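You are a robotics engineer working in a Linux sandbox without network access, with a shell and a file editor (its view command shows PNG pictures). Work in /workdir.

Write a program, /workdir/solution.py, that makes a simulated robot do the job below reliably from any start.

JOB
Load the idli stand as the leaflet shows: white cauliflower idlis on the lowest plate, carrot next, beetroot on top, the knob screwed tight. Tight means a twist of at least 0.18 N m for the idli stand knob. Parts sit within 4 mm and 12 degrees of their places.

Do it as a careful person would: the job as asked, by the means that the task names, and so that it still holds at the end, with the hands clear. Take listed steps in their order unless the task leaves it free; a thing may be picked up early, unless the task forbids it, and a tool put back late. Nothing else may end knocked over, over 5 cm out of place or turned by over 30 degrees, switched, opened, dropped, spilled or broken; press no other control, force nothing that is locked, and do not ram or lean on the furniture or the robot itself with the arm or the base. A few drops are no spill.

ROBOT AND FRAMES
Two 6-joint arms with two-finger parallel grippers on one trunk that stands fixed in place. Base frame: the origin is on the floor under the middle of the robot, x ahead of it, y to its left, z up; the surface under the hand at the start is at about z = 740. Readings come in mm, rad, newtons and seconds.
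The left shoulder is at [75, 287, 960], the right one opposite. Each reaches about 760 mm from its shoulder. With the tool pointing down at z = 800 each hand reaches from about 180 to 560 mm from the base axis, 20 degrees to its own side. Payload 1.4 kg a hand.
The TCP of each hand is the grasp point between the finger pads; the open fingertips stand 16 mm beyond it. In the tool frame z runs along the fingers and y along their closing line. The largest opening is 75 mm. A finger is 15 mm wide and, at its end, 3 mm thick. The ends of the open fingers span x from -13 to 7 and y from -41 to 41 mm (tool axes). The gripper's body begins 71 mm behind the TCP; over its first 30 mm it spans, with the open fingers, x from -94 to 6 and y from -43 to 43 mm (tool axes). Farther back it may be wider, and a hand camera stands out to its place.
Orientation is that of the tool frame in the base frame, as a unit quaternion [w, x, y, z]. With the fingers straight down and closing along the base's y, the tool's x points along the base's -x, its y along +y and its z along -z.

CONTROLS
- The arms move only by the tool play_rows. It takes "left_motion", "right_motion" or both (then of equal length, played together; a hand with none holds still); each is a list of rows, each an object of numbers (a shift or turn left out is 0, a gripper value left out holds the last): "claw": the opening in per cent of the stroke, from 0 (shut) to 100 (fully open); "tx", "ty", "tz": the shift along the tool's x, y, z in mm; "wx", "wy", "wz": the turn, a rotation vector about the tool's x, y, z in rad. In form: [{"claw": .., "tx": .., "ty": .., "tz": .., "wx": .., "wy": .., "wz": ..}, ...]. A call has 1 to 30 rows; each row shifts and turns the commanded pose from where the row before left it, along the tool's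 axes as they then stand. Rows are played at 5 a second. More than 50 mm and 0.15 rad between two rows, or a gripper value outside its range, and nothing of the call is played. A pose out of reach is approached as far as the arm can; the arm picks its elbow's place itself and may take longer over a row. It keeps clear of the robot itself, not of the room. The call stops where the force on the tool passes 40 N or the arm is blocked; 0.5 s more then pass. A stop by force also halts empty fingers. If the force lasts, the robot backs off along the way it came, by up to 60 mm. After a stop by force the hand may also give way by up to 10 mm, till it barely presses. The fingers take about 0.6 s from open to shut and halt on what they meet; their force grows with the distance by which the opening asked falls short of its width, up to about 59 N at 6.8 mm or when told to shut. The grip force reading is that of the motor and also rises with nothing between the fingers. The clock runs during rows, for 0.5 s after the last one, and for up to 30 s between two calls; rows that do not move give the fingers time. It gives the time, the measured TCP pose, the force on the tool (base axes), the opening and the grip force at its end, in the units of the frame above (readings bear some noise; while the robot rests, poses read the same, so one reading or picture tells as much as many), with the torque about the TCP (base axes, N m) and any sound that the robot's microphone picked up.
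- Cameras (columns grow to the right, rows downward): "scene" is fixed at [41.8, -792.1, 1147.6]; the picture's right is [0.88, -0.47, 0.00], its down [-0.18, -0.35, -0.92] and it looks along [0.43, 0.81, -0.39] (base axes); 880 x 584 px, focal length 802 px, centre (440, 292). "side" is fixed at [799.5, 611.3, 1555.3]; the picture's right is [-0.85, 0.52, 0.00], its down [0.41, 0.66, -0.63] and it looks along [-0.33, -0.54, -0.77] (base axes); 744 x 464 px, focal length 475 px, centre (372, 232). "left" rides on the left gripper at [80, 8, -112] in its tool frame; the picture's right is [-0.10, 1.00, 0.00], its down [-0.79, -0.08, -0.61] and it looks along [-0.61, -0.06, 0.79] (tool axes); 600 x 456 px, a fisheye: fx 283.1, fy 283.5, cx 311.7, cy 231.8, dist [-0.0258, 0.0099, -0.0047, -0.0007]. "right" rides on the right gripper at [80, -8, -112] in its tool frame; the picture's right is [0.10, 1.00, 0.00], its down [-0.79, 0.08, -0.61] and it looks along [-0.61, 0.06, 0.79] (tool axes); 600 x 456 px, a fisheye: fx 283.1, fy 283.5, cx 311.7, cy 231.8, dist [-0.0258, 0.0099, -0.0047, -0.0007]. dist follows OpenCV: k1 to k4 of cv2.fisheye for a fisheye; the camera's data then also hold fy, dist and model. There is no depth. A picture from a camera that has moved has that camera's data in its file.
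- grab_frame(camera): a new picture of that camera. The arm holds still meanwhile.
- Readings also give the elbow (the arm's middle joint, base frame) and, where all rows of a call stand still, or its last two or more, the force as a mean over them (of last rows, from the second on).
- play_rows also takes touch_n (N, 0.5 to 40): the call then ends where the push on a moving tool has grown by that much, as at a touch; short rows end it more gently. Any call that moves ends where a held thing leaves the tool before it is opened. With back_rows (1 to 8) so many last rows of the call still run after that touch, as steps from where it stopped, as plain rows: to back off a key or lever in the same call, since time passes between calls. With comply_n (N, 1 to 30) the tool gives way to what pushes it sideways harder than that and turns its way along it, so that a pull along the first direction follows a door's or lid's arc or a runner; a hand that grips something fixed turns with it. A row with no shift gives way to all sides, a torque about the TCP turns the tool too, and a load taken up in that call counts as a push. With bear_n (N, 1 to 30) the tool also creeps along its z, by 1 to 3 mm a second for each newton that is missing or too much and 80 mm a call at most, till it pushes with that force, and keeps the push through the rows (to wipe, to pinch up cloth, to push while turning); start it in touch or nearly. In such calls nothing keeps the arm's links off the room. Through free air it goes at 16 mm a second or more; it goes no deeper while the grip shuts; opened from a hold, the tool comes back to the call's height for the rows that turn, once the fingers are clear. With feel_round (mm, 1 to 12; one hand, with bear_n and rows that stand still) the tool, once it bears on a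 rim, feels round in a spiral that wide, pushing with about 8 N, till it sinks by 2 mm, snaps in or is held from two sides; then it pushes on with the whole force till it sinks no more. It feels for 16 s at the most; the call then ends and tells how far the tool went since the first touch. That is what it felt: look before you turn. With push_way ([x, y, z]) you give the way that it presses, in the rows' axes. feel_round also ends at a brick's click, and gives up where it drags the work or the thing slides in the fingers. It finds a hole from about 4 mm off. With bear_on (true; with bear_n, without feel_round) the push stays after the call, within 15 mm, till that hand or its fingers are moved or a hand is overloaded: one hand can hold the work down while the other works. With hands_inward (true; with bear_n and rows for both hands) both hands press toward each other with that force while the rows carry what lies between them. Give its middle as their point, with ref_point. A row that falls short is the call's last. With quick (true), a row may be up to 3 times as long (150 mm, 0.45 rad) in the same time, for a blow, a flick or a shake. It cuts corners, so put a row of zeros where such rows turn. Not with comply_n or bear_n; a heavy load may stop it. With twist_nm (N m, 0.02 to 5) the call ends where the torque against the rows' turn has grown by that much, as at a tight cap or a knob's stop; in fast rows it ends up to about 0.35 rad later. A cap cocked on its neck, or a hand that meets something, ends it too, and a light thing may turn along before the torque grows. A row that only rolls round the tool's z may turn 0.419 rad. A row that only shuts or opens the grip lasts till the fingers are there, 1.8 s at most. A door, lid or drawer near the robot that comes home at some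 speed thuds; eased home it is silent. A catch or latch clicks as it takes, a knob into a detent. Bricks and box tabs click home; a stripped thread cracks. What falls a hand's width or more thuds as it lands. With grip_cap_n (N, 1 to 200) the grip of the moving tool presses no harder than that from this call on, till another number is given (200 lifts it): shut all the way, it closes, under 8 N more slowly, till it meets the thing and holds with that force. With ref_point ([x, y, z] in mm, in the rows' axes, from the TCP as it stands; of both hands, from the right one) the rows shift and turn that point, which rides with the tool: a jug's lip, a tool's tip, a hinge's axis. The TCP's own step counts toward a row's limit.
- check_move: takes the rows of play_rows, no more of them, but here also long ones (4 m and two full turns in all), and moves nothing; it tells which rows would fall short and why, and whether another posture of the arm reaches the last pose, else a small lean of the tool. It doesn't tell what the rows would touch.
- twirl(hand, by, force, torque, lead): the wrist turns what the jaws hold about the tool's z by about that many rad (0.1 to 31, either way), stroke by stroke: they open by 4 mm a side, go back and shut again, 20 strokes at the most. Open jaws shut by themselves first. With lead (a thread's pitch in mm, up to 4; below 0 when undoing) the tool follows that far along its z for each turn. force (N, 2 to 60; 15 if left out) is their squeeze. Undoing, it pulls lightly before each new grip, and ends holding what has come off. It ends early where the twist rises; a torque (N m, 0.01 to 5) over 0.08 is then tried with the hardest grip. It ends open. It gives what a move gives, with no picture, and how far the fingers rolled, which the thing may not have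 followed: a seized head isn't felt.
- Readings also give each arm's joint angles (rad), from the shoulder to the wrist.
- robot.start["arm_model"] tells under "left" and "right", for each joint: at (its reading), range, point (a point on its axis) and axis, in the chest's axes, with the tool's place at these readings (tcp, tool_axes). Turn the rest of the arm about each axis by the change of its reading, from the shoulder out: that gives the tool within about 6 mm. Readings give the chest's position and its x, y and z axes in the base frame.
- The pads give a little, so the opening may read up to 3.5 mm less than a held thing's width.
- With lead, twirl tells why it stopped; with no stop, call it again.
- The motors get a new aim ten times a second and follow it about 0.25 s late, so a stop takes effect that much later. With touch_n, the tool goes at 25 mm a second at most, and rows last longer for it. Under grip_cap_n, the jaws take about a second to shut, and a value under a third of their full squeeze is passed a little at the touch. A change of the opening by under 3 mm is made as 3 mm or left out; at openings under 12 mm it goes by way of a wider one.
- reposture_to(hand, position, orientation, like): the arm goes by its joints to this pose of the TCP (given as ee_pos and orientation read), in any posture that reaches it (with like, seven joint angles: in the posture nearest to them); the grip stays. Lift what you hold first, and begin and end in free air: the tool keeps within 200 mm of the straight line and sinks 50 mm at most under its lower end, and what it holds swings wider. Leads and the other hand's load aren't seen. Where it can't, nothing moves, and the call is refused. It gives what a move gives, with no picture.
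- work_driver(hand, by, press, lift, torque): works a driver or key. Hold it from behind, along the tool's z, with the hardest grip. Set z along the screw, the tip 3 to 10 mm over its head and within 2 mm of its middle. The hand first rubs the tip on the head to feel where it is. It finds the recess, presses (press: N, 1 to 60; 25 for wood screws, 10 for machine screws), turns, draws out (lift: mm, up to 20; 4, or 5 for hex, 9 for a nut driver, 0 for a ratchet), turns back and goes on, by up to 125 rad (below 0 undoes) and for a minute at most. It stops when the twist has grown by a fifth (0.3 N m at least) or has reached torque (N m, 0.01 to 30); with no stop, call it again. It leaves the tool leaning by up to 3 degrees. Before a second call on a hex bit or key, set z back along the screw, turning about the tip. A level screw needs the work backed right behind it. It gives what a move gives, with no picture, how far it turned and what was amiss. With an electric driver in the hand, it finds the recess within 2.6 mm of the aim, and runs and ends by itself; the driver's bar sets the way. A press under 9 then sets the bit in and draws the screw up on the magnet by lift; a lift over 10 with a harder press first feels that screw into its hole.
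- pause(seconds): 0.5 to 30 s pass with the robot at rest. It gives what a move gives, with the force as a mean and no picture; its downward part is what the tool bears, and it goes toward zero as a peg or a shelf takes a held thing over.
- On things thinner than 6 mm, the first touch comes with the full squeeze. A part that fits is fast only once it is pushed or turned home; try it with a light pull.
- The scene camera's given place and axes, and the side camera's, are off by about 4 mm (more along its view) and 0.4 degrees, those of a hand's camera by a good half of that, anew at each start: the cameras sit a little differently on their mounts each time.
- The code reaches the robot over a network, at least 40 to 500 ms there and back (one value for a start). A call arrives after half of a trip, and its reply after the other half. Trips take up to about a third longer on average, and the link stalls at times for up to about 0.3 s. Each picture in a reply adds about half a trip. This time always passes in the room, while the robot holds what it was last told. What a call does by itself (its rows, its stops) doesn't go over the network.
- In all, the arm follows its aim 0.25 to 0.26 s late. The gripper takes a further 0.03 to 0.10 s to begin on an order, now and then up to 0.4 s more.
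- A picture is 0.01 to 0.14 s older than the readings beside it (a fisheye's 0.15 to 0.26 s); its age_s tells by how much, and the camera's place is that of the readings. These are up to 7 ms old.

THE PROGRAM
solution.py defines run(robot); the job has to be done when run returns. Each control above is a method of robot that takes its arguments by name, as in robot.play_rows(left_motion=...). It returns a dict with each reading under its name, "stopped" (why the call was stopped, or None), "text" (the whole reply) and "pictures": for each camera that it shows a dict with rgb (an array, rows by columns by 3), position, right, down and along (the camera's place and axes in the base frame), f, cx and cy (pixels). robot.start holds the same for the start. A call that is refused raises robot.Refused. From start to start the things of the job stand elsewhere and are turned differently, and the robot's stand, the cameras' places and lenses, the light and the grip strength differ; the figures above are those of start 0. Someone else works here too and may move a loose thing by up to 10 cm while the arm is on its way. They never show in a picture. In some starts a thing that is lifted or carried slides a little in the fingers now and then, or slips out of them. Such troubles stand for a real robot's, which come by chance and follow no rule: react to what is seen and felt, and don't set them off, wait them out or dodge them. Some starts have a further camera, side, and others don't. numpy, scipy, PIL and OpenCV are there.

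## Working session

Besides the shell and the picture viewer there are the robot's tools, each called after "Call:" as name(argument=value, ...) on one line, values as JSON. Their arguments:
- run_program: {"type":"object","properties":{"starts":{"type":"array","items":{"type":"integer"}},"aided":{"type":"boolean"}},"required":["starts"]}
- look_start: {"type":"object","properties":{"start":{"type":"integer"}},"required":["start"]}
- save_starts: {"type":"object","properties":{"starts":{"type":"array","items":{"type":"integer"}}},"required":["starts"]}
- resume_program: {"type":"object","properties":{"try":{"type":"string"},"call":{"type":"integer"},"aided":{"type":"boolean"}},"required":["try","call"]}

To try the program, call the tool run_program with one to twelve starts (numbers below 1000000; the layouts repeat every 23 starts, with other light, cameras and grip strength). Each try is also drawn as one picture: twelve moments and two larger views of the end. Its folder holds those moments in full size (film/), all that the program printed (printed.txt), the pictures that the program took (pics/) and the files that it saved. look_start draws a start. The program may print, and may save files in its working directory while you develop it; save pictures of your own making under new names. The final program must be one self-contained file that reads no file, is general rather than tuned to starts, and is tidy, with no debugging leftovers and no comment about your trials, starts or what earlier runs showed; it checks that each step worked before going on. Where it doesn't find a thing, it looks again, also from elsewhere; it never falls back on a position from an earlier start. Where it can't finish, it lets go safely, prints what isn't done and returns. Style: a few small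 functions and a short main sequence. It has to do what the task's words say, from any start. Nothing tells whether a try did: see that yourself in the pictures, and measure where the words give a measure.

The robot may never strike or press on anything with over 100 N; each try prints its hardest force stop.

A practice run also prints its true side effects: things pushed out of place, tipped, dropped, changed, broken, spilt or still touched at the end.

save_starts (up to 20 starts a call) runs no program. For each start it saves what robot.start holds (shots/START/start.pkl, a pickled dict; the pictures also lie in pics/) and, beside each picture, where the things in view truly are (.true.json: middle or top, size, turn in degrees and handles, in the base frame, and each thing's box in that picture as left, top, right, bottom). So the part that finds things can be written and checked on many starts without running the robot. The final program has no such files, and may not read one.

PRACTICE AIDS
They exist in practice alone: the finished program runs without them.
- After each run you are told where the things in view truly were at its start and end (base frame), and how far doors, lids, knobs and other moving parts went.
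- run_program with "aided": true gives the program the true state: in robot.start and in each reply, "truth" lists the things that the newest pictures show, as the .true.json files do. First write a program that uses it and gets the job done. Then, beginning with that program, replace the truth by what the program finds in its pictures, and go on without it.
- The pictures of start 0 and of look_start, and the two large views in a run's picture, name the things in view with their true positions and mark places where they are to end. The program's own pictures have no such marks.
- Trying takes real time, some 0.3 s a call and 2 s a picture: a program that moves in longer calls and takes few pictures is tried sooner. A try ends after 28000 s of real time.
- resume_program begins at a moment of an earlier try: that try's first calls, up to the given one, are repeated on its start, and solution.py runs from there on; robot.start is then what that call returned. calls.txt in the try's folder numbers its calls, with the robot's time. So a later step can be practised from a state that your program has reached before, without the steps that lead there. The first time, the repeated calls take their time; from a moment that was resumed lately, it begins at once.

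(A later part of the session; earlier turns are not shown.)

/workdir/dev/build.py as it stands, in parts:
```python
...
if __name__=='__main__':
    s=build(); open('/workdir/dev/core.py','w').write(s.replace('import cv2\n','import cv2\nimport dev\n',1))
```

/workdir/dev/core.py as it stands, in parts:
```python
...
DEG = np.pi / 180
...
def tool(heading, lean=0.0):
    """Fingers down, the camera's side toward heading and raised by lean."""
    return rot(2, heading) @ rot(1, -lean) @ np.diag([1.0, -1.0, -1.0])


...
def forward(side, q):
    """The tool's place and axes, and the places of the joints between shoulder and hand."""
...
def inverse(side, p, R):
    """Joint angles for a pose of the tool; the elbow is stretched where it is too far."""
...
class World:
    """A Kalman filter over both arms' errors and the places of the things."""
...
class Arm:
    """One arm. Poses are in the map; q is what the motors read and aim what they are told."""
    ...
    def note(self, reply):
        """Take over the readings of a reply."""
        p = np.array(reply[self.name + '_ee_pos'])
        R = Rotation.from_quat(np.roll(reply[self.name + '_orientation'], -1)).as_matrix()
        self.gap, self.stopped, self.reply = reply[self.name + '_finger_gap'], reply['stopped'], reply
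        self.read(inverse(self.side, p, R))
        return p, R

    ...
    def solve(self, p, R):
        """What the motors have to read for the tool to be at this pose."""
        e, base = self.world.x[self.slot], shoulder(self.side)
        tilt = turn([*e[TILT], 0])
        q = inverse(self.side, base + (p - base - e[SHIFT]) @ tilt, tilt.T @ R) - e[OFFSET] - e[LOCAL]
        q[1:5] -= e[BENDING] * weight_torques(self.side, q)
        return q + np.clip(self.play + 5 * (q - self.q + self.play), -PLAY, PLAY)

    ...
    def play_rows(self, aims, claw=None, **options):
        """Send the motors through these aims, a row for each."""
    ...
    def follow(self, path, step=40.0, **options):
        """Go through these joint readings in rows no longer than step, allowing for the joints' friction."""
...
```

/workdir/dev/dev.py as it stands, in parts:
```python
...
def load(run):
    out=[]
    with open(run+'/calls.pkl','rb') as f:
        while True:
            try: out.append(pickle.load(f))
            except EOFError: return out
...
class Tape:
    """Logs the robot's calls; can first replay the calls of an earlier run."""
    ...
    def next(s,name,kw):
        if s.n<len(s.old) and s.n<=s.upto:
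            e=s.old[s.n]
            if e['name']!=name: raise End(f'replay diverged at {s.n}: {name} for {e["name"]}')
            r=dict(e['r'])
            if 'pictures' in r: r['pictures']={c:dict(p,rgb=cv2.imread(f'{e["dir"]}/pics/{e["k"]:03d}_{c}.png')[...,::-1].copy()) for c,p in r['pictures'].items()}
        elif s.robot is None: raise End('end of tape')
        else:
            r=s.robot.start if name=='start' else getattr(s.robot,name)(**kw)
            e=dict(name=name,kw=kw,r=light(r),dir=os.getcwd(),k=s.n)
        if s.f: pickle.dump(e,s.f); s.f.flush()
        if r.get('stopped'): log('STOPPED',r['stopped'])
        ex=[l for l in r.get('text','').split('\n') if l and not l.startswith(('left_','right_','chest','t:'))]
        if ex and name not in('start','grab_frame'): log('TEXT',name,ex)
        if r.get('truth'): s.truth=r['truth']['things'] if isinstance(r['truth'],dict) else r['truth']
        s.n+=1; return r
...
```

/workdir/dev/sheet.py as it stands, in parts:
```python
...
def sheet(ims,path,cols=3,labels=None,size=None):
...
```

```bash
cd /workdir; cat runs/007_start0/log.txt | cut -c1-200; grep -v look runs/007_start20/log.txt | cut -c1-200
```

```text
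   2   look 1 left [255.  95. 998.] PPFIIIIIIISSSSSS 17 local [ 0.   0.   0.   0.1  0.2 -0. ]
   2 TEXT play_rows [left joints allow a turn about the tool's z of: [1.745, -2.618]]
   4   look 2 right [ 303.6 -127.5  960.4] ppfiiiiiSsssPI 16 local [-0.1  0.   0.   0.1 -0.1  0.3]
   4 TEXT play_rows [right joints allow a turn about the tool's z of: [2.618, -1.745]]
   5 TEXT play_rows [left joints allow a turn about the tool's z of: [2.094, -2.094]]
   7   look 3 left [380.2 297.4 977.4] ppfiissspi 16 local [ 0.1 -0.1 -0.   0.9 -0.7  0.3]
   7 TEXT play_rows [left joints allow a turn about the tool's z of: [3.491, -0.698]]
   9   look 4 left [400.4 250.4 960.1] pfp 16 local [-0.   0.   0.   0.1 -0.6  0. ]
   9 TEXT play_rows [left joints allow a turn about the tool's z of: [3.665, -0.524]]
  11   look 5 left [349.3 116.1 968.5] pfisssiK 17 local [ 0.6  0.3  0.4  2.1 -1.9 -0.9]
  11 TEXT play_rows [left joints allow a turn about the tool's z of: [2.618, -1.571]]
  13   look 6 left [349.7  44.7 988.3] ppfiiiiiiisssspikI 18 local [-0.3 -0.1  0.   0.8  0.6 -1.1]
  13 TEXT play_rows [left joints allow a turn about the tool's z of: [2.269, -1.92]]
  15   look 7 left [463.2 111.8 973.9] fiiiispii 18 local [-0.9 -0.1  0.   0.2  1.5 -1.6]
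  15 TEXT play_rows [left joints allow a turn about the tool's z of: [2.094, -2.094]]
  17   look 8 left [469.9 302.1 937. ] pfp 18 local [-0.9  0.3  0.3  0.9  2.4  0.3]
  17 TEXT play_rows [left joints allow a turn about the tool's z of: [0.698, -3.491]]
  19   look 9 left [331.1 337.7 897.6] p 18 local [ 0.2  0.1  0.  -0.4 -0.8 -0.7]
  19 TEXT play_rows [left joints allow a turn about the tool's z of: [2.967, -1.222]]
  21   look 10 left [300.6 379.2 901.1] ppp 18 local [-0.   0.  -0.  -0.6 -0.7  1.6]
  21   travel left [260. 400. 990.] spare 40.35 1 ends 71.93
  21 TEXT play_rows [left joints allow a turn about the tool's z of: [1.745, -2.618]]
  22 TEXT play_rows [right joints allow a turn about the tool's z of: [2.094, -2.094]]
  24   look 11 right [ 374.9 -299.3  975.9] fiiiiiiissspiiIII 21 local [ 0.2 -0.1  0.   0.5 -1.6  0.5]
  24 TEXT play_rows [right joints allow a turn about the tool's z of: [0.698, -3.491]]
  26   look 12 right [ 402.9 -250.1  958.9] fiiiiiissiiii 21 local [-0.2  0.  -0.  -0.7  0.1  0.7]
  26 TEXT play_rows [right joints allow a turn about the tool's z of: [0.524, -3.665]]
  28   look 13 right [ 349.6 -121.1  973.2] fiiiiiissssk 21 local [ 0.3  0.1  0.1  0.4 -0.5 -1. ]
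  28 TEXT play_rows [right joints allow a turn about the tool's z of: [1.571, -2.618]]
  30   look 14 right [348.9 -40.3 983.5] ppfiiiiiiissspikii 21 local [ 0.5 -0.3 -0.2  1.6  0.  -0.5]
  30 TEXT play_rows [right joints allow a turn about the tool's z of: [1.92, -2.269]]
  32   look 15 right [ 462.8 -108.5  973.4] pfipiki 21 local [-1.  -0.4 -0.2  0.2  0.5 -0.4]
  32 TEXT play_rows [right joints allow a turn about the tool's z of: [2.094, -2.094]]
  34   look 16 right [ 466.7 -298.8  938.1] fiiiiiiii 21 local [-1.   0.1 -0.1 -1.9  3.4  1.5]
  34 TEXT play_rows [right joints allow a turn about the tool's z of: [3.491, -0.698]]
  36   look 17 right [ 330.9 -340.2  901.1] iiiii 21 local [-0.  -0.   0.   0.1 -0.1  0.4]
  36 TEXT play_rows [right joints allow a turn about the tool's z of: [1.222, -2.967]]
  38   look 18 right [ 302.3 -379.9  901. ] iiiiiiiiii 21 local [ 0.4  0.  -0.  -0.9 -0.8  0.9]
  38   travel right [ 260. -400.  990.] spare 41.32 1 ends 73.16
  38 TEXT play_rows [right joints allow a turn about the tool's z of: [2.618, -1.571]]
  39 plate white [319.7 227.  754.3] 8
  39 plate white [410.4 387.  753.8] 9
  39 foot white [473.7  15.7 742.5] 14
  39 idli beetroot [ 333.3 -302.5  757.4] 7
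  39 idli carrot [ 407.  -300.6  757.4] 10
  39 idli carrot [ 331.3 -227.7  757.5] 9
  39 idli white [ 405.2 -225.7  757.5] 9
  39 idli beetroot [ 479.1 -223.8  757.5] 10
  39 idli white [ 329.5 -152.7  757.5] 8
  39 idli beetroot [ 403.3 -151.   757.7] 12
  39 spacer dark [ 229.1 -203.8  754.9] 4
  39 spacer dark [273.9 -25.1 754.9] 8
  39 spacer dark [276.7  23.3 755.1] 8
  39 spacer white [345.6 -64.1 754.8] 10
  39 plate white [512.3 232.8 753.8] 10
  39 idli carrot [ 477.  -148.9  757.6] 10
  39 knob dark [354.7  15.5 767.5] 5
  39 idli white [ 409.1 -375.5  757.4] 8
  39 idli carrot [ 335.3 -377.6  757.3] 3
  39 idli beetroot [ 483.1 -373.8  757.2] 5
  39 idli white [ 481.  -298.9  757.2] 6
  39   travel left [469.4  18.6 952.4] spare 3.18 1 ends 39.34
  39 TEXT play_rows [left joints allow a turn about the tool's z of: [2.094, -2.094]]
  41   look 19 left [463.3  14.4 957.2] fiiiiiiiiii 21 local [ 0.9 -0.1 -0.  -0.1 -1.1 -0.4]
  41 TEXT play_rows [left joints allow a turn about the tool's z of: [2.094, -2.094]]
  43   look 20 left [473.3  20.5 911.1] fiiiiisi 21 local [ 0.  -0.1  0.  -0.4  1.1 -1.4]
  43 TEXT play_rows [left joints allow a turn about the tool's z of: [2.094, -2.094]]
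  44    settle [-0.3 -0.1  0.5] [0.4 0.1 0.1]
  45   look 21 left [469.   17.7 873.1] fiisi 21 local [ 0.3 -0.1 -0.  -0.7  0.2 -0.2]
  45    settle [-0.4 -0.7  0.8] [0.3 0.1 0.1]
  45 BEFORE heading 55.50 [[[483.00 14.00 825.00] -86.00 0]] [473.8  15.5 742.4]
  45 TEXT play_rows [left joints allow a turn about the tool's z of: [2.094, -2.094]]
  46 GAP 10.60 59.40
  47   look 22 left [469.5  17.4 872.8] fiisi 21 local [ 0.1  0.1  0.1 -0.1  0.8 -0.1]
  47 GRIPPED [[[483.00 14.00 826.00] -86.00 0]] [473.8  15.5 742.4]
  47 TEXT play_rows [left joints allow a turn about the tool's z of: [2.094, -2.094]]
  48 TEXT play_rows [left joints allow a turn about the tool's z of: [2.094, -2.094]]
  49   travel left [472.   20.3 952.4] spare 8.49 1 ends 33.49
  49 TEXT play_rows [left joints allow a turn about the tool's z of: [1.396, -2.793]]
  51   look 23 left [471.9  20.2 960.2] fiiiiisssik 21 local [-1.  -0.3 -0.2 -0.  -0.8  1.1]
  51 TEXT play_rows [left joints allow a turn about the tool's z of: [1.396, -2.793]]
  53   look 24 left [472.3  21.3 913.6] fiisssi 21 local [-0.5 -0.5 -0.3  1.2 -2.  -0.3]
  53 TEXT play_rows [left joints allow a turn about the tool's z of: [1.396, -2.618]]
  54    settle [-0.4  0.9 -1.1] [ 0.1  0.2 -0.1]
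  54 TEXT play_rows [left joints allow a turn about the tool's z of: [1.396, -2.618]]
  55    settle [ 1.1 -0.8  0.4] [ 0.1 -0.4 -0. ]
  55 TEXT play_rows [left joints allow a turn about the tool's z of: [1.396, -2.618]]
  56    settle [-3.8  0.4 -3. ] [ 0.2  0.9 -0.2]
  56 TEXT play_rows [left joints allow a turn about the tool's z of: [1.396, -2.618]]
  57    settle [ 2.1 -0.2  1.9] [-0.1 -0.4 -0.1]
  57 TEXT play_rows [left joints allow a turn about the tool's z of: [1.396, -2.618]]
  58    settle [ 0.5  0.3 -0.3] [ 0.1 -0.1  0.2]
  59   look 25 left [472.1  20.5 871.7] fissi 21 local [-0.4 -0.2 -0.1  1.8 -0.8  0.3]
  59    settle [ 0.4  0.1 -0.6] [ 0.3 -0.   0.4]
  59 BEFORE heading 20.50 [[[483.00 14.00 825.00] -86.00 0]] [473.6  15.5 742.3]
  59 TEXT play_rows [left joints allow a turn about the tool's z of: [1.396, -2.618]]
  60 GAP 8.00 59.50
  61   look 26 left [471.7  19.3 871.6] fissi 21 local [-0.2  0.1  0.1  1.6 -0.9 -0.2]
  61 GRIPPED [[[483.00 14.00 826.00] -69.00 0]] [473.6  15.4 742.3]
  61 TEXT play_rows [left joints allow a turn about the tool's z of: [1.396, -2.618]]
  62 TEXT play_rows [left joints allow a turn about the tool's z of: [1.396, -2.618]]
  63   travel left [470.6  19.6 952.4] spare 10.22 1 ends 35.22
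  63 TEXT play_rows [left joints allow a turn about the tool's z of: [1.745, -2.443]]
  65   look 27 left [470.9  19.6 950.8] fiiiiissi 21 local [ 0.3  0.6  0.4  0.9 -0.1  0.4]
  65 TEXT play_rows [left joints allow a turn about the tool's z of: [1.745, -2.443]]
  67   look 28 left [472.1  19.1 917.8] fiiiissik 21 local [-0.6  0.1  0.1 -0.3 -1.5  0.7]
  67 TEXT play_rows [left joints allow a turn about the tool's z of: [1.745, -2.443]]
  68    settle [-0.  -0.2  3.5] [-0.2 -0.3  0. ]
  68 TEXT play_rows [left joints allow a turn about the tool's z of: [1.745, -2.443]]
  69    settle [-0.2 -0.6 -0.2] [-0.   0.  -0.3]
  70   look 29 left [470.7  19.3 872. ] fiisi 21 local [-0.6  0.1  0.1  0.3 -0.2 -0.1]
  70    settle [-0.  -0.1 -0.3] [ 0.1 -0.1 -0.3]
  70 BEFORE heading 35.50 [[[484.00 14.00 825.00] -69.00 0]] [473.7  15.3 742.3]
  70 TEXT play_rows [left joints allow a turn about the tool's z of: [1.745, -2.443]]
  71 GAP 8.00 59.10
  72   look 30 left [471.2  17.8 871.2] fiisi 21 local [-0.9 -0.   0.3  0.9 -0.2  1. ]
  72 GRIPPED [[[484.00 13.00 826.00] -55.00 0]] [473.7  15.2 742.3]
  72 TEXT play_rows [left joints allow a turn about the tool's z of: [1.745, -2.443]]
  73 TEXT play_rows [left joints allow a turn about the tool's z of: [1.745, -2.443]]
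  74   travel left [468.7  16.5 952.4] spare 7.88 1 ends 34.21
  74 TEXT play_rows [left joints allow a turn about the tool's z of: [2.443, -1.745]]
  76   look 31 left [466.5  14.6 952.2] fiiiiiiii 21 local [ 0.1 -0.   0.2  2.1  0.2  0.1]
  76 TEXT play_rows [left joints allow a turn about the tool's z of: [2.443, -1.745]]
  78   look 32 left [469.7  15.1 920.3] fiiii 21 local [-0.9 -0.7 -0.3  1.4  1.1  1.5]
  78 TEXT play_rows [left joints allow a turn about the tool's z of: [2.443, -1.745]]
  79    settle [-0.4  1.2  0.1] [-0.1 -0.2 -0.1]
  79 TEXT play_rows [left joints allow a turn about the tool's z of: [2.443, -1.745]]
  80    settle [-1.5  1.1 -2.2] [0.6 0.3 0. ]
  80 TEXT play_rows [left joints allow a turn about the tool's z of: [2.443, -1.745]]
  81    settle [-0.6 -1.3 -0.9] [-0.2  0.2 -0.2]
  81 TEXT play_rows [left joints allow a turn about the tool's z of: [2.443, -1.745]]
  82    settle [ 0.3  0.6 -1.1] [ 0.1  0.1 -0.3]
  83   look 33 left [468.9  17.4 870.9] fiii 21 local [-1.  -0.4  0.1  3.2  0.8  1.2]
  83    settle [ 0.2  1.  -1.5] [ 0.2  0.2 -0.2]
  83 TEXT play_rows [left joints allow a turn about the tool's z of: [2.443, -1.745]]
  84    settle [ 0.5  1.5 -1.1] [0.3 0.1 0.2]
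  84 TEXT play_rows [left joints allow a turn about the tool's z of: [2.443, -1.745]]
  85    settle [-0.9 -0.8 -1.2] [-0.   0.2 -0.1]
  85 TEXT play_rows [left joints allow a turn about the tool's z of: [2.443, -1.745]]
  86    settle [-0.4  0.1 -1. ] [ 0.1  0.2 -0. ]
  86 BEFORE heading 75.50 [[[484.00 13.00 825.00] -55.00 0]] [473.7  15.2 742.3]
  86 TEXT play_rows [left joints allow a turn about the tool's z of: [2.443, -1.745]]
  87 GAP 10.60 58.50
  88   look 34 left [469.3  17.7 872.7] iiiF 21 local [-0.5 -0.2  0.2  3.3  0.8  0.5]
  88 GRIPPED [[[484.00 15.00 826.00] -55.00 0]] [473.7  15.2 742.3]
  88 TEXT play_rows [left joints allow a turn about the tool's z of: [2.443, -1.745]]
  89 TEXT play_rows [left joints allow a turn about the tool's z of: [2.443, -1.745]]
  90   travel left [468.5  15.1 952.4] spare 117.64 1 ends 142.64
  90 TEXT play_rows [left joints allow a turn about the tool's z of: [2.793, -1.396]]
  92   look 35 left [468.7  14.8 959.6] ipiif 21 local [-0.4 -0.5 -0.2 -0.2  0.3 -1.6]
  92 TEXT play_rows [left joints allow a turn about the tool's z of: [2.793, -1.396]]
  94   look 36 left [466.3  14.3 913.4] ipif 21 local [-0.  -0.4 -0.1  1.  -0.4 -3.2]
  94 TEXT play_rows [left joints allow a turn about the tool's z of: [2.793, -1.396]]
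  95    settle [ 0.5 -0.5  0.3] [-0.  -0.1 -0. ]
  96   look 37 left [470.   14.8 873.2] pif 21 local [-0.8 -0.6 -0.3  0.1  1.3 -1.5]
  96    settle [ 1.5 -0.4  0.8] [-0.1 -0.3  0.2]
  96 TEXT play_rows [left joints allow a turn about the tool's z of: [2.793, -1.396]]
  97    settle [-3.1  2.8 -3.9] [ 0.5  0.7 -0.1]
  97 TEXT play_rows [left joints allow a turn about the tool's z of: [2.793, -1.396]]
  98    settle [ 1.2 -0.   0.8] [-0.1 -0.4  0. ]
  98 TEXT play_rows [left joints allow a turn about the tool's z of: [2.793, -1.396]]
  99    settle [ 0.8 -1.4  2.5] [-0.1 -0.2  0.2]
  99 TEXT play_rows [left joints allow a turn about the tool's z of: [2.793, -1.396]]
 100    settle [-0.8 -1.3 -0.2] [-0.2  0.1 -0.2]
 100 TEXT play_rows [left joints allow a turn about the tool's z of: [2.793, -1.396]]
 101    settle [ 0.8  1.4 -0.5] [0.1 0.  0.2]
 101 TEXT play_rows [left joints allow a turn about the tool's z of: [2.793, -1.396]]
 102 BEFORE heading 0.50 [[[484.00 15.00 825.00] -55.00 0]] [473.7  15.2 742.3]
 102 TEXT play_rows [left joints allow a turn about the tool's z of: [2.793, -1.396]]
 103 GAP 10.60 58.10
 104   look 38 left [467.4  14.3 871.7] piF 21 local [-0.3  0.1  0.1  0.6 -0.2 -2.2]
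 104 GRIPPED [[[484.00 13.00 826.00] -56.00 0]] [473.7  15.2 742.3]
 104 TEXT play_rows [left joints allow a turn about the tool's z of: [2.793, -1.396]]
 105 TEXT play_rows [left joints allow a turn about the tool's z of: [2.793, -1.396]]
 106   travel left [469.   17.3 952.4] spare 117.11 1 ends 142.72
 106 TEXT play_rows [left joints allow a turn about the tool's z of: [2.269, -1.92]]
 108   look 39 left [469.5  17.1 952.9] iiiiiiiiif 21 local [ 0.   0.2  0.1  0.7  1.7 -1.3]
 108 TEXT play_rows [left joints allow a turn about the tool's z of: [2.269, -1.92]]
 110   look 40 left [469.5  16.7 919.4] iiiif 21 local [-0.2 -0.2 -0.2 -0.2  1.1  0. ]
 110 TEXT play_rows [left joints allow a turn about the tool's z of: [2.269, -1.92]]
 111    settle [0.8 0.4 2.5] [-0.  -0.3 -0.2]
 111 TEXT play_rows [left joints allow a turn about the tool's z of: [2.269, -1.92]]
 112    settle [-0.2  0.7 -1.5] [0.3 0.  0.1]
 112 TEXT play_rows [left joints allow a turn about the tool's z of: [2.269, -1.92]]
 113    settle [-0.8 -0.9 -0.6] [-0.2  0.2 -0.2]
 113 TEXT play_rows [left joints allow a turn about the tool's z of: [2.269, -1.92]]
 114    settle [-0.5  0.2 -0.5] [ 0.1  0.2 -0. ]
 115   look 41 left [468.7  17.3 871.6] iif 21 local [-0.2 -0.1 -0.   0.9  0.6 -0.5]
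 115    settle [-0.3  0.1 -0.8] [0.  0.2 0. ]
 115 BEFORE heading 65.50 [[[484.00 13.00 825.00] -56.00 0]] [473.8  15.1 742.3]
 115 TEXT play_rows [left joints allow a turn about the tool's z of: [2.269, -1.92]]
 116 GAP 10.30 58.70
 117   look 42 left [468.6  17.  871.7] iif 21 local [ 0.  -0.  -0.   0.8  0.1 -0.2]
 117 GRIPPED [[[484.00 14.00 826.00] -56.00 0]] [473.8  15.1 742.3]
 117 TEXT play_rows [left joints allow a turn about the tool's z of: [2.269, -1.92]]
 118    settle [-12.5   9.  -23.5] [ 2.8  3.9 -0.1]
 118 TEXT play_rows [left joints allow a turn about the tool's z of: [2.269, -1.92]]
 119    settle [-1.5  1.6 -6.4] [0.6 0.9 0.1]
 119 TEXT play_rows [left joints allow a turn about the tool's z of: [2.269, -1.92]]
 120    settle [0.6 0.3 1.3] [-0.  -0.   0.1]
 120 TEXT play_rows [left joints allow a turn about the tool's z of: [2.269, -1.92]]
 121    settle [-2.5 -0.1 -2.6] [-0.2  0.3 -0.4]
 121 TEXT play_rows [left joints allow a turn about the tool's z of: [2.269, -1.92]]
 122    settle [-0.9  1.7  0.8] [ 0.4 -0.   0.2]
 122 TEXT play_rows [left joints allow a turn about the tool's z of: [2.269, -1.92]]
 123    settle [ 0.7 -1.1  2.2] [-0.4 -0.4 -0.2]
 123 TEXT play_rows [left joints allow a turn about the tool's z of: [2.269, -1.92]]
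 125 LIFT [[[486.00 13.00 858.00] -55.00 0]] [-1.30 1.10 -4.30]
 125 TEXT play_rows [left joints allow a turn about the tool's z of: [2.094, -1.92]]
 126 TEXT play_rows [left joints allow a turn about the tool's z of: [2.094, -1.92]]
 127    settle [0.5 0.2 2.4] [0.5 0.4 0. ]
 127 TEXT play_rows [left joints allow a turn about the tool's z of: [2.094, -1.92]]
 128    settle [ 1.5 -2.   0.5] [-0.4 -0.4 -0.3]
 128 TEXT play_rows [left joints allow a turn about the tool's z of: [2.094, -1.92]]
 129    settle [ 1.6 -1.4  0.5] [-0.2 -0.4 -0.1]
 129 TEXT play_rows [left joints allow a turn about the tool's z of: [2.269, -1.92]]
 130    settle [ 1.5 -1.4  0.4] [-0.2 -0.3 -0. ]
 130 TEXT play_rows [left joints allow a turn about the tool's z of: [2.094, -1.92]]
 131    settle [ 1.4 -0.9  0.4] [-0.2 -0.4  0.1]
 131 TEXT play_rows [left joints allow a turn about the tool's z of: [2.094, -1.92]]
 132    settle [ 1.1 -1.1  0.2] [-0.3 -0.3 -0.1]
 132 TEXT play_rows [left joints allow a turn about the tool's z of: [2.269, -1.92]]
 133 TEXT play_rows [left joints allow a turn about the tool's z of: [2.269, -1.92]]
 134 TEXT play_rows [left joints allow a turn about the tool's z of: [2.094, -1.92]]
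 135   travel left [260. 400. 990.] spare 62.98 1 ends 87.98
 135 TEXT play_rows [left joints allow a turn about the tool's z of: [1.745, -2.618]]
   2 TEXT play_rows [left joints allow a turn about the tool's z of: [1.745, -2.618]]
   4 TEXT play_rows [right joints allow a turn about the tool's z of: [2.443, -1.745]]
   5 TEXT play_rows [left joints allow a turn about the tool's z of: [2.094, -2.094]]
   7 TEXT play_rows [left joints allow a turn about the tool's z of: [3.491, -0.698]]
   9 TEXT play_rows [left joints allow a turn about the tool's z of: [3.665, -0.524]]
  11 TEXT play_rows [left joints allow a turn about the tool's z of: [2.618, -1.571]]
  13 TEXT play_rows [left joints allow a turn about the tool's z of: [2.269, -1.92]]
  15 TEXT play_rows [left joints allow a turn about the tool's z of: [2.094, -2.094]]
  17 TEXT play_rows [left joints allow a turn about the tool's z of: [0.698, -3.491]]
  19 TEXT play_rows [left joints allow a turn about the tool's z of: [2.967, -1.222]]
  21   travel left [260. 400. 990.] spare 39.28 1 ends 69.90
  21 TEXT play_rows [left joints allow a turn about the tool's z of: [1.745, -2.618]]
  22 TEXT play_rows [right joints allow a turn about the tool's z of: [2.094, -2.094]]
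  24 TEXT play_rows [right joints allow a turn about the tool's z of: [0.698, -3.491]]
  26 TEXT play_rows [right joints allow a turn about the tool's z of: [0.524, -3.665]]
  28 TEXT play_rows [right joints allow a turn about the tool's z of: [1.396, -2.793]]
  30 TEXT play_rows [right joints allow a turn about the tool's z of: [1.92, -2.269]]
  32 TEXT play_rows [right joints allow a turn about the tool's z of: [2.094, -2.094]]
  34 TEXT play_rows [right joints allow a turn about the tool's z of: [3.316, -0.873]]
  36 TEXT play_rows [right joints allow a turn about the tool's z of: [1.222, -2.967]]
  38   travel right [ 260. -400.  990.] spare 39.36 1 ends 69.99
  38 TEXT play_rows [right joints allow a turn about the tool's z of: [2.618, -1.745]]
  39 plate white [423.2 111.3 754. ] 11
  39 idli carrot [ 416.9 -365.9  757.1] 8
  39 idli white [ 490.4 -358.2  757.4] 8
  39 idli white [ 409.4 -291.   757.4] 10
  39 idli beetroot [ 482.9 -283.8  757.7] 11
  39 spacer white [ 446.7 -162.7  754.9] 12
  39 spacer dark [372.9 -30.9 755. ] 9
  39 spacer dark [495.9 -20.9 755.2] 14
  39 spacer dark [374.5 244.5 755.5] 9
  39 idli carrot [ 432.1 -515.1  757.2] 5
  39 idli beetroot [ 424.3 -440.3  757.4] 4
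  39 idli carrot [ 497.8 -432.9  757.5] 6
  39 plate None [620.1 131.5 753.8] 12
  39 plate white [519.6 280.3 753.6] 9
  39 foot white [ 633.7 -113.6  742.3] 11
  39 knob dark [472.9 -88.1 767.6] 2
  39 idli beetroot [ 563.9 -350.8  757.4] 4
  39 idli carrot [ 556.3 -276.3  757.6] 3
  39 idli white [ 505.2 -507.3  757.4] 1
```

```bash
cd /workdir; sed -i "s/not l.startswith(('left_','right_','chest','t:'))/not l.startswith(('left_','right_','chest','t:')) and 'joints allow' not in l/" dev/dev.py; cat > solution.py <<'E'
import os; os.environ['OMP_NUM_THREADS']=os.environ['OPENBLAS_NUM_THREADS']='1'
import sys,pickle; sys.path.insert(0,'/workdir/dev')
from core import *
import dev
def run(robot):
    robot=dev.Tape(robot); W=World(); A=[Arm(robot,n,W) for n in('left','right')]; D=[]; rng=np.random.default_rng(int(abs(robot.start['left_ee_pos'][0])*10))
    for a in A: a.follow([a.solve(np.array([280,380*a.side,990.]),tool(np.pi,-.15))],45)
    for a in A:
      for p,h,l in(((340,60,965),-110,20),((400,250,850),180,-10)):
        p=np.array([p[0],p[1]*a.side,p[2]],float); R=tool(h*DEG*a.side,l*DEG)
        a.follow([a.solve(p+[0,0,30],R)]); 
        x,y,z,w=Rotation.from_matrix(R).as_quat(); a.note(robot.reposture_to(hand=a.name,position=p.tolist(),orientation=[w,x,y,z])); a.aim=a0=inverse(a.side,p,R); D.append((a.name,-1,a.aim,a.q))
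        d=np.ones(6)
        for k in range(60):
            d=np.where(rng.random(6)<.3,-d,d); d=np.where(abs(a.aim-a0)>.035,-np.sign(a.aim-a0),d)
            step=d*rng.choice([0,.002,.004,.007,.012],6); mode=k//20
            aims=[[a.aim+step],[a.aim+step]*3,[a.aim+step*f for f in(.33,.66,1,1)]][mode]
            a.play_rows(aims); D.append((a.name,mode,a.aim,a.q))
      a.follow([a.solve(np.array([280,380*a.side,990.]),tool(np.pi,-.15))],45)
    pickle.dump(D,open('D.pkl','wb'))
E
```

```text
(no output)
```

Call:
run_program(starts=[0,1])

```text
start 0: the program ran to its end; ended at 293 s after 252 calls; force stops 0; side effects: none; picture: runs/008_start0/film.png
truly, at the start (base frame, mm): idli stand foot middle [483.0, 14.0, 825.0], turned -86.0 degrees; spacer middle [238.0, -206.0, 748.0], turned -54.0 degrees; idli plate middle [329.0, 225.0, 754.0], turned -91.0 degrees; small cauliflower idli middle [339.0, -155.0, 757.0], turned -99.0 degrees; small cauliflower idli middle [415.0, -228.0, 757.0], turned 6.0 degrees; small cauliflower idli middle [419.0, -378.0, 757.0], turned -67.0 degrees; small cauliflower idli middle [491.0, -301.0, 757.0], turned 158.0 degrees; spacer middle [283.0, -27.0, 748.0], turned -108.0 degrees; idli plate middle [522.0, 231.0, 754.0], turned -56.0 degrees; small carrot idli middle [341.0, -230.0, 757.0], turned 158.0 degrees; small carrot idli middle [345.0, -380.0, 757.0], turned -156.0 degrees; small carrot idli middle [417.0, -303.0, 757.0], turned 102.0 degrees; small carrot idli middle [487.0, -151.0, 757.0], turned -39.0 degrees; spacer middle [355.0, -66.0, 748.0], turned 67.0 degrees; idli plate middle [420.0, 385.0, 754.0], turned -105.0 degrees; small beetroot idli middle [343.0, -305.0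, 757.0], turned 78.0 degrees
truly, at the end (base frame, mm): idli stand foot middle [483.0, 14.0, 825.0], turned -86.0 degrees; spacer middle [238.0, -206.0, 748.0], turned -54.0 degrees; idli plate middle [329.0, 225.0, 754.0], turned -91.0 degrees; small cauliflower idli middle [339.0, -155.0, 757.0], turned -99.0 degrees; small cauliflower idli middle [415.0, -228.0, 757.0], turned 6.0 degrees; small cauliflower idli middle [419.0, -378.0, 757.0], turned -67.0 degrees; small cauliflower idli middle [491.0, -301.0, 757.0], turned 158.0 degrees; spacer middle [283.0, -27.0, 748.0], turned -108.0 degrees; idli plate middle [522.0, 231.0, 754.0], turned -56.0 degrees; small carrot idli middle [341.0, -230.0, 757.0], turned 158.0 degrees; small carrot idli middle [345.0, -380.0, 757.0], turned -156.0 degrees; small carrot idli middle [417.0, -303.0, 757.0], turned 102.0 degrees; small carrot idli middle [487.0, -151.0, 757.0], turned -39.0 degrees; spacer middle [355.0, -66.0, 748.0], turned 67.0 degrees; idli plate middle [420.0, 385.0, 754.0], turned -105.0 degrees; small beetroot idli middle [343.0, -305.0, 757.0], turned 78.0 degrees

start 1: the program ran to its end; ended at 377 s after 252 calls; force stops 0; side effects: none; picture: runs/008_start1/film.png
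truly, at the start (base frame, mm): idli stand foot middle [488.0, 58.0, 825.0], turned -93.0 degrees; spacer middle [373.0, -19.0, 748.0], turned -69.0 degrees; idli plate middle [371.0, 264.0, 754.0], turned -84.0 degrees; small cauliflower idli middle [436.0, -142.0, 757.0], turned -100.0 degrees; small cauliflower idli middle [512.0, -216.0, 757.0], turned 5.0 degrees; small cauliflower idli middle [514.0, -366.0, 757.0], turned -67.0 degrees; small cauliflower idli middle [587.0, -290.0, 757.0], turned 157.0 degrees; spacer middle [630.0, 71.0, 748.0], turned 151.0 degrees; idli plate middle [570.0, 283.0, 754.0], turned -59.0 degrees; small carrot idli middle [438.0, -217.0, 757.0], turned 158.0 degrees; small carrot idli middle [440.0, -367.0, 757.0], turned -157.0 degrees; small carrot idli middle [513.0, -291.0, 757.0], turned 102.0 degrees; small carrot idli middle [584.0, -140.0, 757.0], turned -40.0 degrees; spacer middle [538.0, -43.0, 748.0], turned 154.0 degrees; idli plate middle [470.0, 435.0, 754.0], turned -105.0 degrees; small beetroot idli middle [439.0, -292.0, 757.0], turned 77.0 degrees
truly, at the end (base frame, mm): idli stand foot middle [488.0, 58.0, 825.0], turned -93.0 degrees; spacer middle [373.0, -19.0, 748.0], turned -69.0 degrees; idli plate middle [371.0, 264.0, 754.0], turned -84.0 degrees; small cauliflower idli middle [436.0, -142.0, 757.0], turned -100.0 degrees; small cauliflower idli middle [512.0, -216.0, 757.0], turned 5.0 degrees; small cauliflower idli middle [514.0, -366.0, 757.0], turned -67.0 degrees; small cauliflower idli middle [587.0, -290.0, 757.0], turned 157.0 degrees; spacer middle [630.0, 71.0, 748.0], turned 151.0 degrees; idli plate middle [570.0, 283.0, 754.0], turned -59.0 degrees; small carrot idli middle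 [438.0, -217.0, 757.0], turned 158.0 degrees; small carrot idli middle [440.0, -367.0, 757.0], turned -157.0 degrees; small carrot idli middle [513.0, -291.0, 757.0], turned 102.0 degrees; small carrot idli middle [584.0, -140.0, 757.0], turned -40.0 degrees; spacer middle [538.0, -43.0, 748.0], turned 154.0 degrees; idli plate middle [470.0, 435.0, 754.0], turned -105.0 degrees; small beetroot idli middle [439.0, -292.0, 757.0], turned 77.0 degrees
```

```bash
cd /workdir; cat > dev/plot.py <<'E'
import numpy as np,cv2
def plot(series,size=(620,200),title='',ylim=None,dots=False):
    m=np.full((size[1],size[0],3),255,np.uint8); cols=[(200,0,0),(0,0,220),(0,150,0),(0,0,0),(200,0,200),(0,160,160)]
    S=[(np.arange(len(s)),np.array(s)) if np.ndim(s)==1 else (np.array(s[0]),np.array(s[1])) for s in series]
    x0,x1=min(s[0].min() for s in S),max(s[0].max() for s in S); y0,y1=ylim or (min(s[1].min() for s in S),max(s[1].max() for s in S))
    f=lambda x,y:np.int32(np.c_[10+(x-x0)/(x1-x0+1e-9)*(size[0]-20),size[1]-10-(y-y0)/(y1-y0+1e-9)*(size[1]-30)])
    cv2.polylines(m,[f(np.array([x0,x1]),np.zeros(2))],False,(200,200,200))
    for (x,y),c in zip(S,cols*3):
        P=f(x,y)
        if not dots: cv2.polylines(m,[P],False,c,1,cv2.LINE_AA)
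        for p in P: cv2.circle(m,tuple(map(int,p)),2,c,-1)
    cv2.putText(m,f'{title} x[{x0:.3g},{x1:.3g}] y[{y0:.3g},{y1:.3g}]',(5,14),0,.45,(0,0,0),1,cv2.LINE_AA); return m
E
python3 - <<'E'
import sys,pickle; sys.path.insert(0,'/workdir/dev')
from plot import *; from sheet import sheet
D=pickle.load(open('runs/008_start0/D.pkl','rb')); E=pickle.load(open('runs/008_start1/D.pkl','rb'))
ims=[]
for j in range(6):
    for S in (D[:61],D[183:244],E[122:183]):
        a=np.array([d[2][j] for d in S])*1e3; q=np.array([d[3][j] for d in S])*1e3
        ims.append(plot([a-a[0],q-a[0]],title=f'J{j}'))
sheet(ims,'tmp/a.png',3)
E
```

```text
(no output)
```

View /workdir/tmp/a.png

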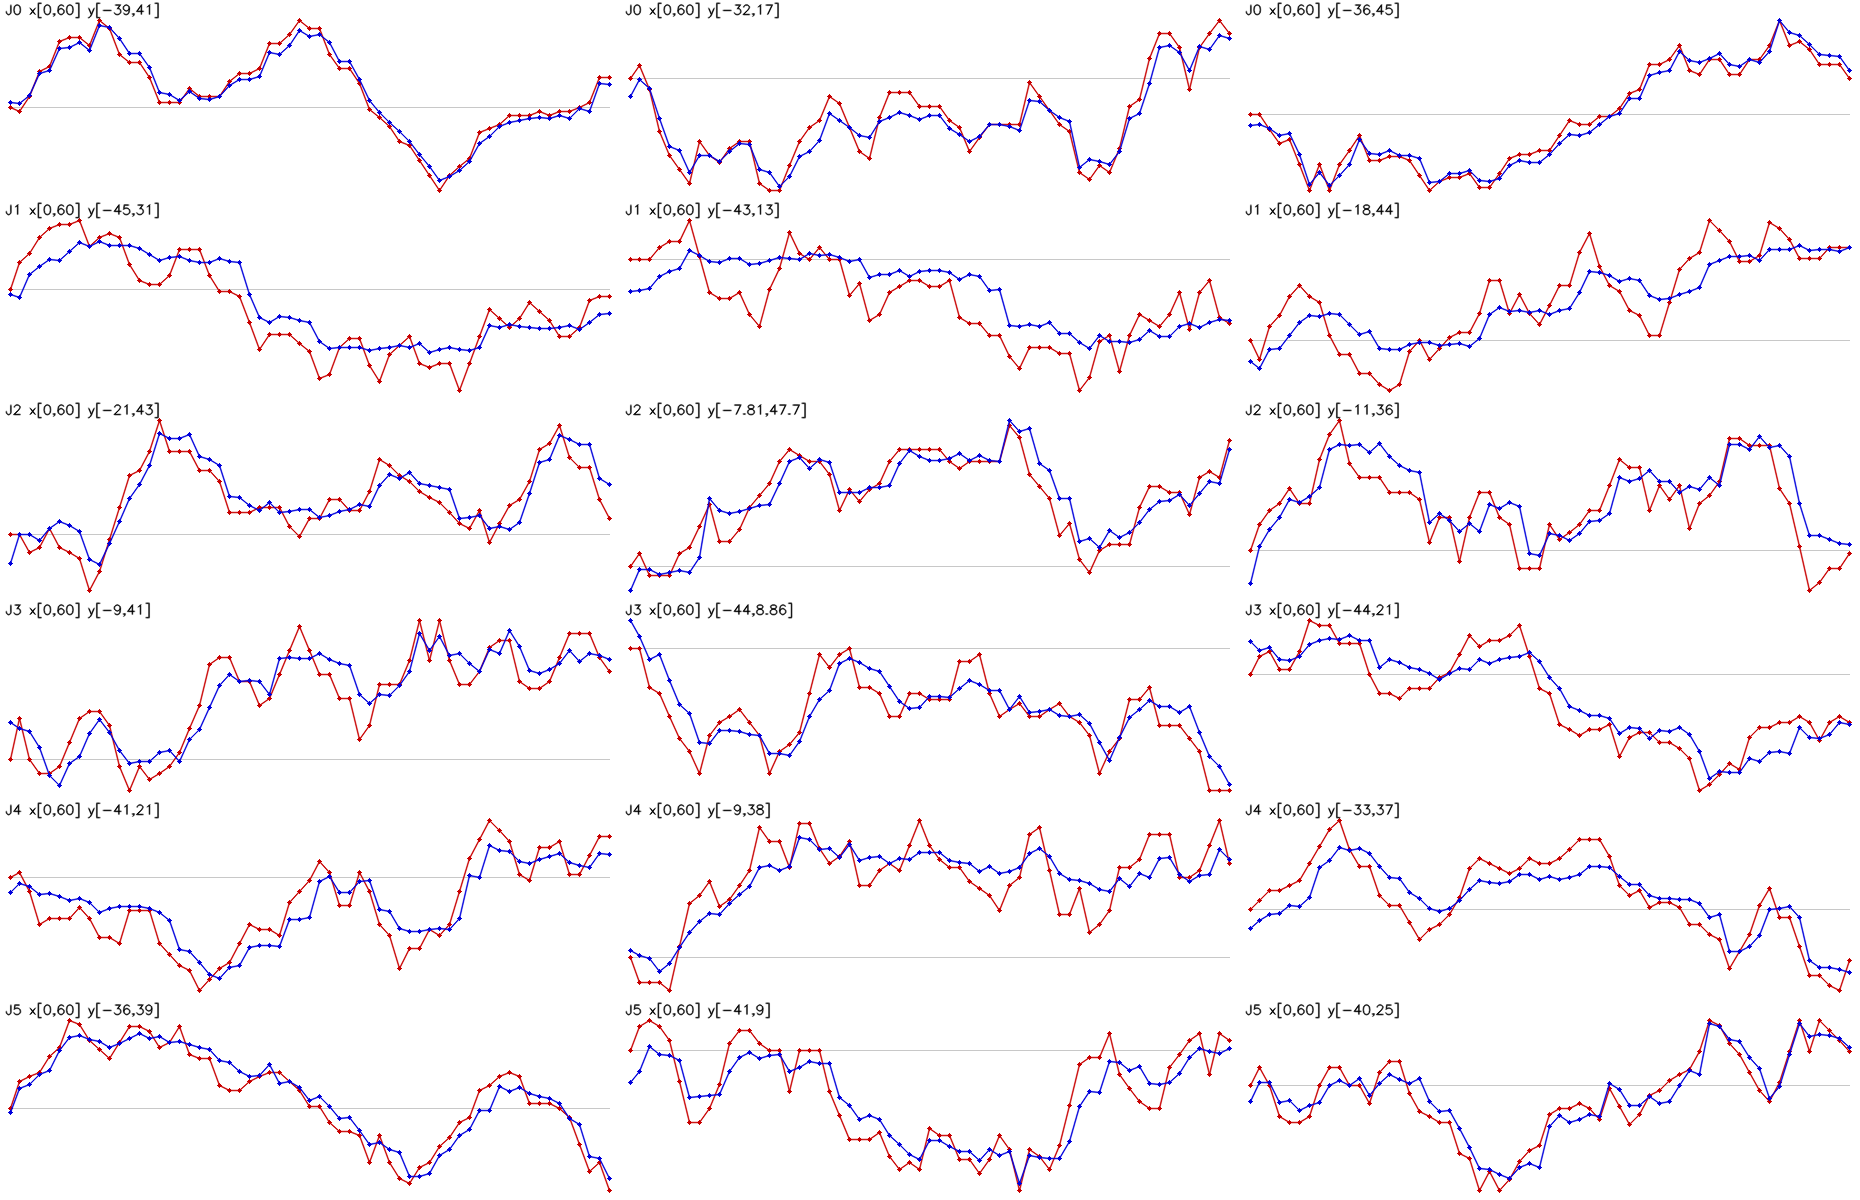

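```bash
cd /workdir; python3 - <<'E'
import sys,pickle; sys.path.insert(0,'/workdir/dev')
from plot import *; from sheet import sheet; import dev; from core import *
ims=[]; ALL=[]
for run in('runs/008_start0','runs/008_start1'):
    D=pickle.load(open(run+'/D.pkl','rb')); C=dev.load(run)[1:]
    k=0; S=[]
    for d in D:
        side=1 if d[0]=='left' else -1
        while True:
            r=C[k]['r']; k+=1; p=np.array(r[d[0]+'_ee_pos']); R=Rotation.from_quat(np.roll(r[d[0]+'_orientation'],-1)).as_matrix()
            if abs(inverse(side,p,R)-d[3]).max()<1e-9 and (d[1]>=0 or C[k-1]['name']=='reposture_to'): break
        qj=np.delete(r[d[0]+'_joint angles'],2); S.append((d[1],d[2],d[3],qj,forward(side,qj)[0]-p))
    A=np.array([s[2]-s[3] for s in S])*1e3; print('ik - joints mean',A.mean(0),'std',A.std(0),'pos',np.mean([s[4] for s in S],0),np.std([s[4] for s in S],0))
    ALL+=S
for j in range(6):
    X=[(b[0],(b[1]-a[3])[j]*1e3,(b[3]-a[3])[j]*1e3,(b[1]-a[1])[j]*1e3,(b[1]-b[3])[j]*1e3) for a,b in zip(ALL,ALL[1:]) if b[0]>=0]; X=np.array(X)
    ims.append(plot([(X[m,1],X[m,2]) for m in(X[:,0]==0,X[:,0]==1,X[:,0]==2)],size=(620,400),dots=True,title=f'J{j} dq vs aim-q'))
sheet(ims,'tmp/a.png',3)
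E
```

```text
ik - joints mean [-0.  -0.   0.2 -0.1 -0.1 -0. ] std [0.8 1.  1.3 1.4 1.  1.1] pos [0. 0. 0.] [0.3 0.2 0.2]
ik - joints mean [ 0.   0.  -0.1  0.1  0.  -0. ] std [0.7 1.1 1.2 1.3 1.  1.1] pos [-0. -0. -0.] [0.2 0.2 0.3]
```

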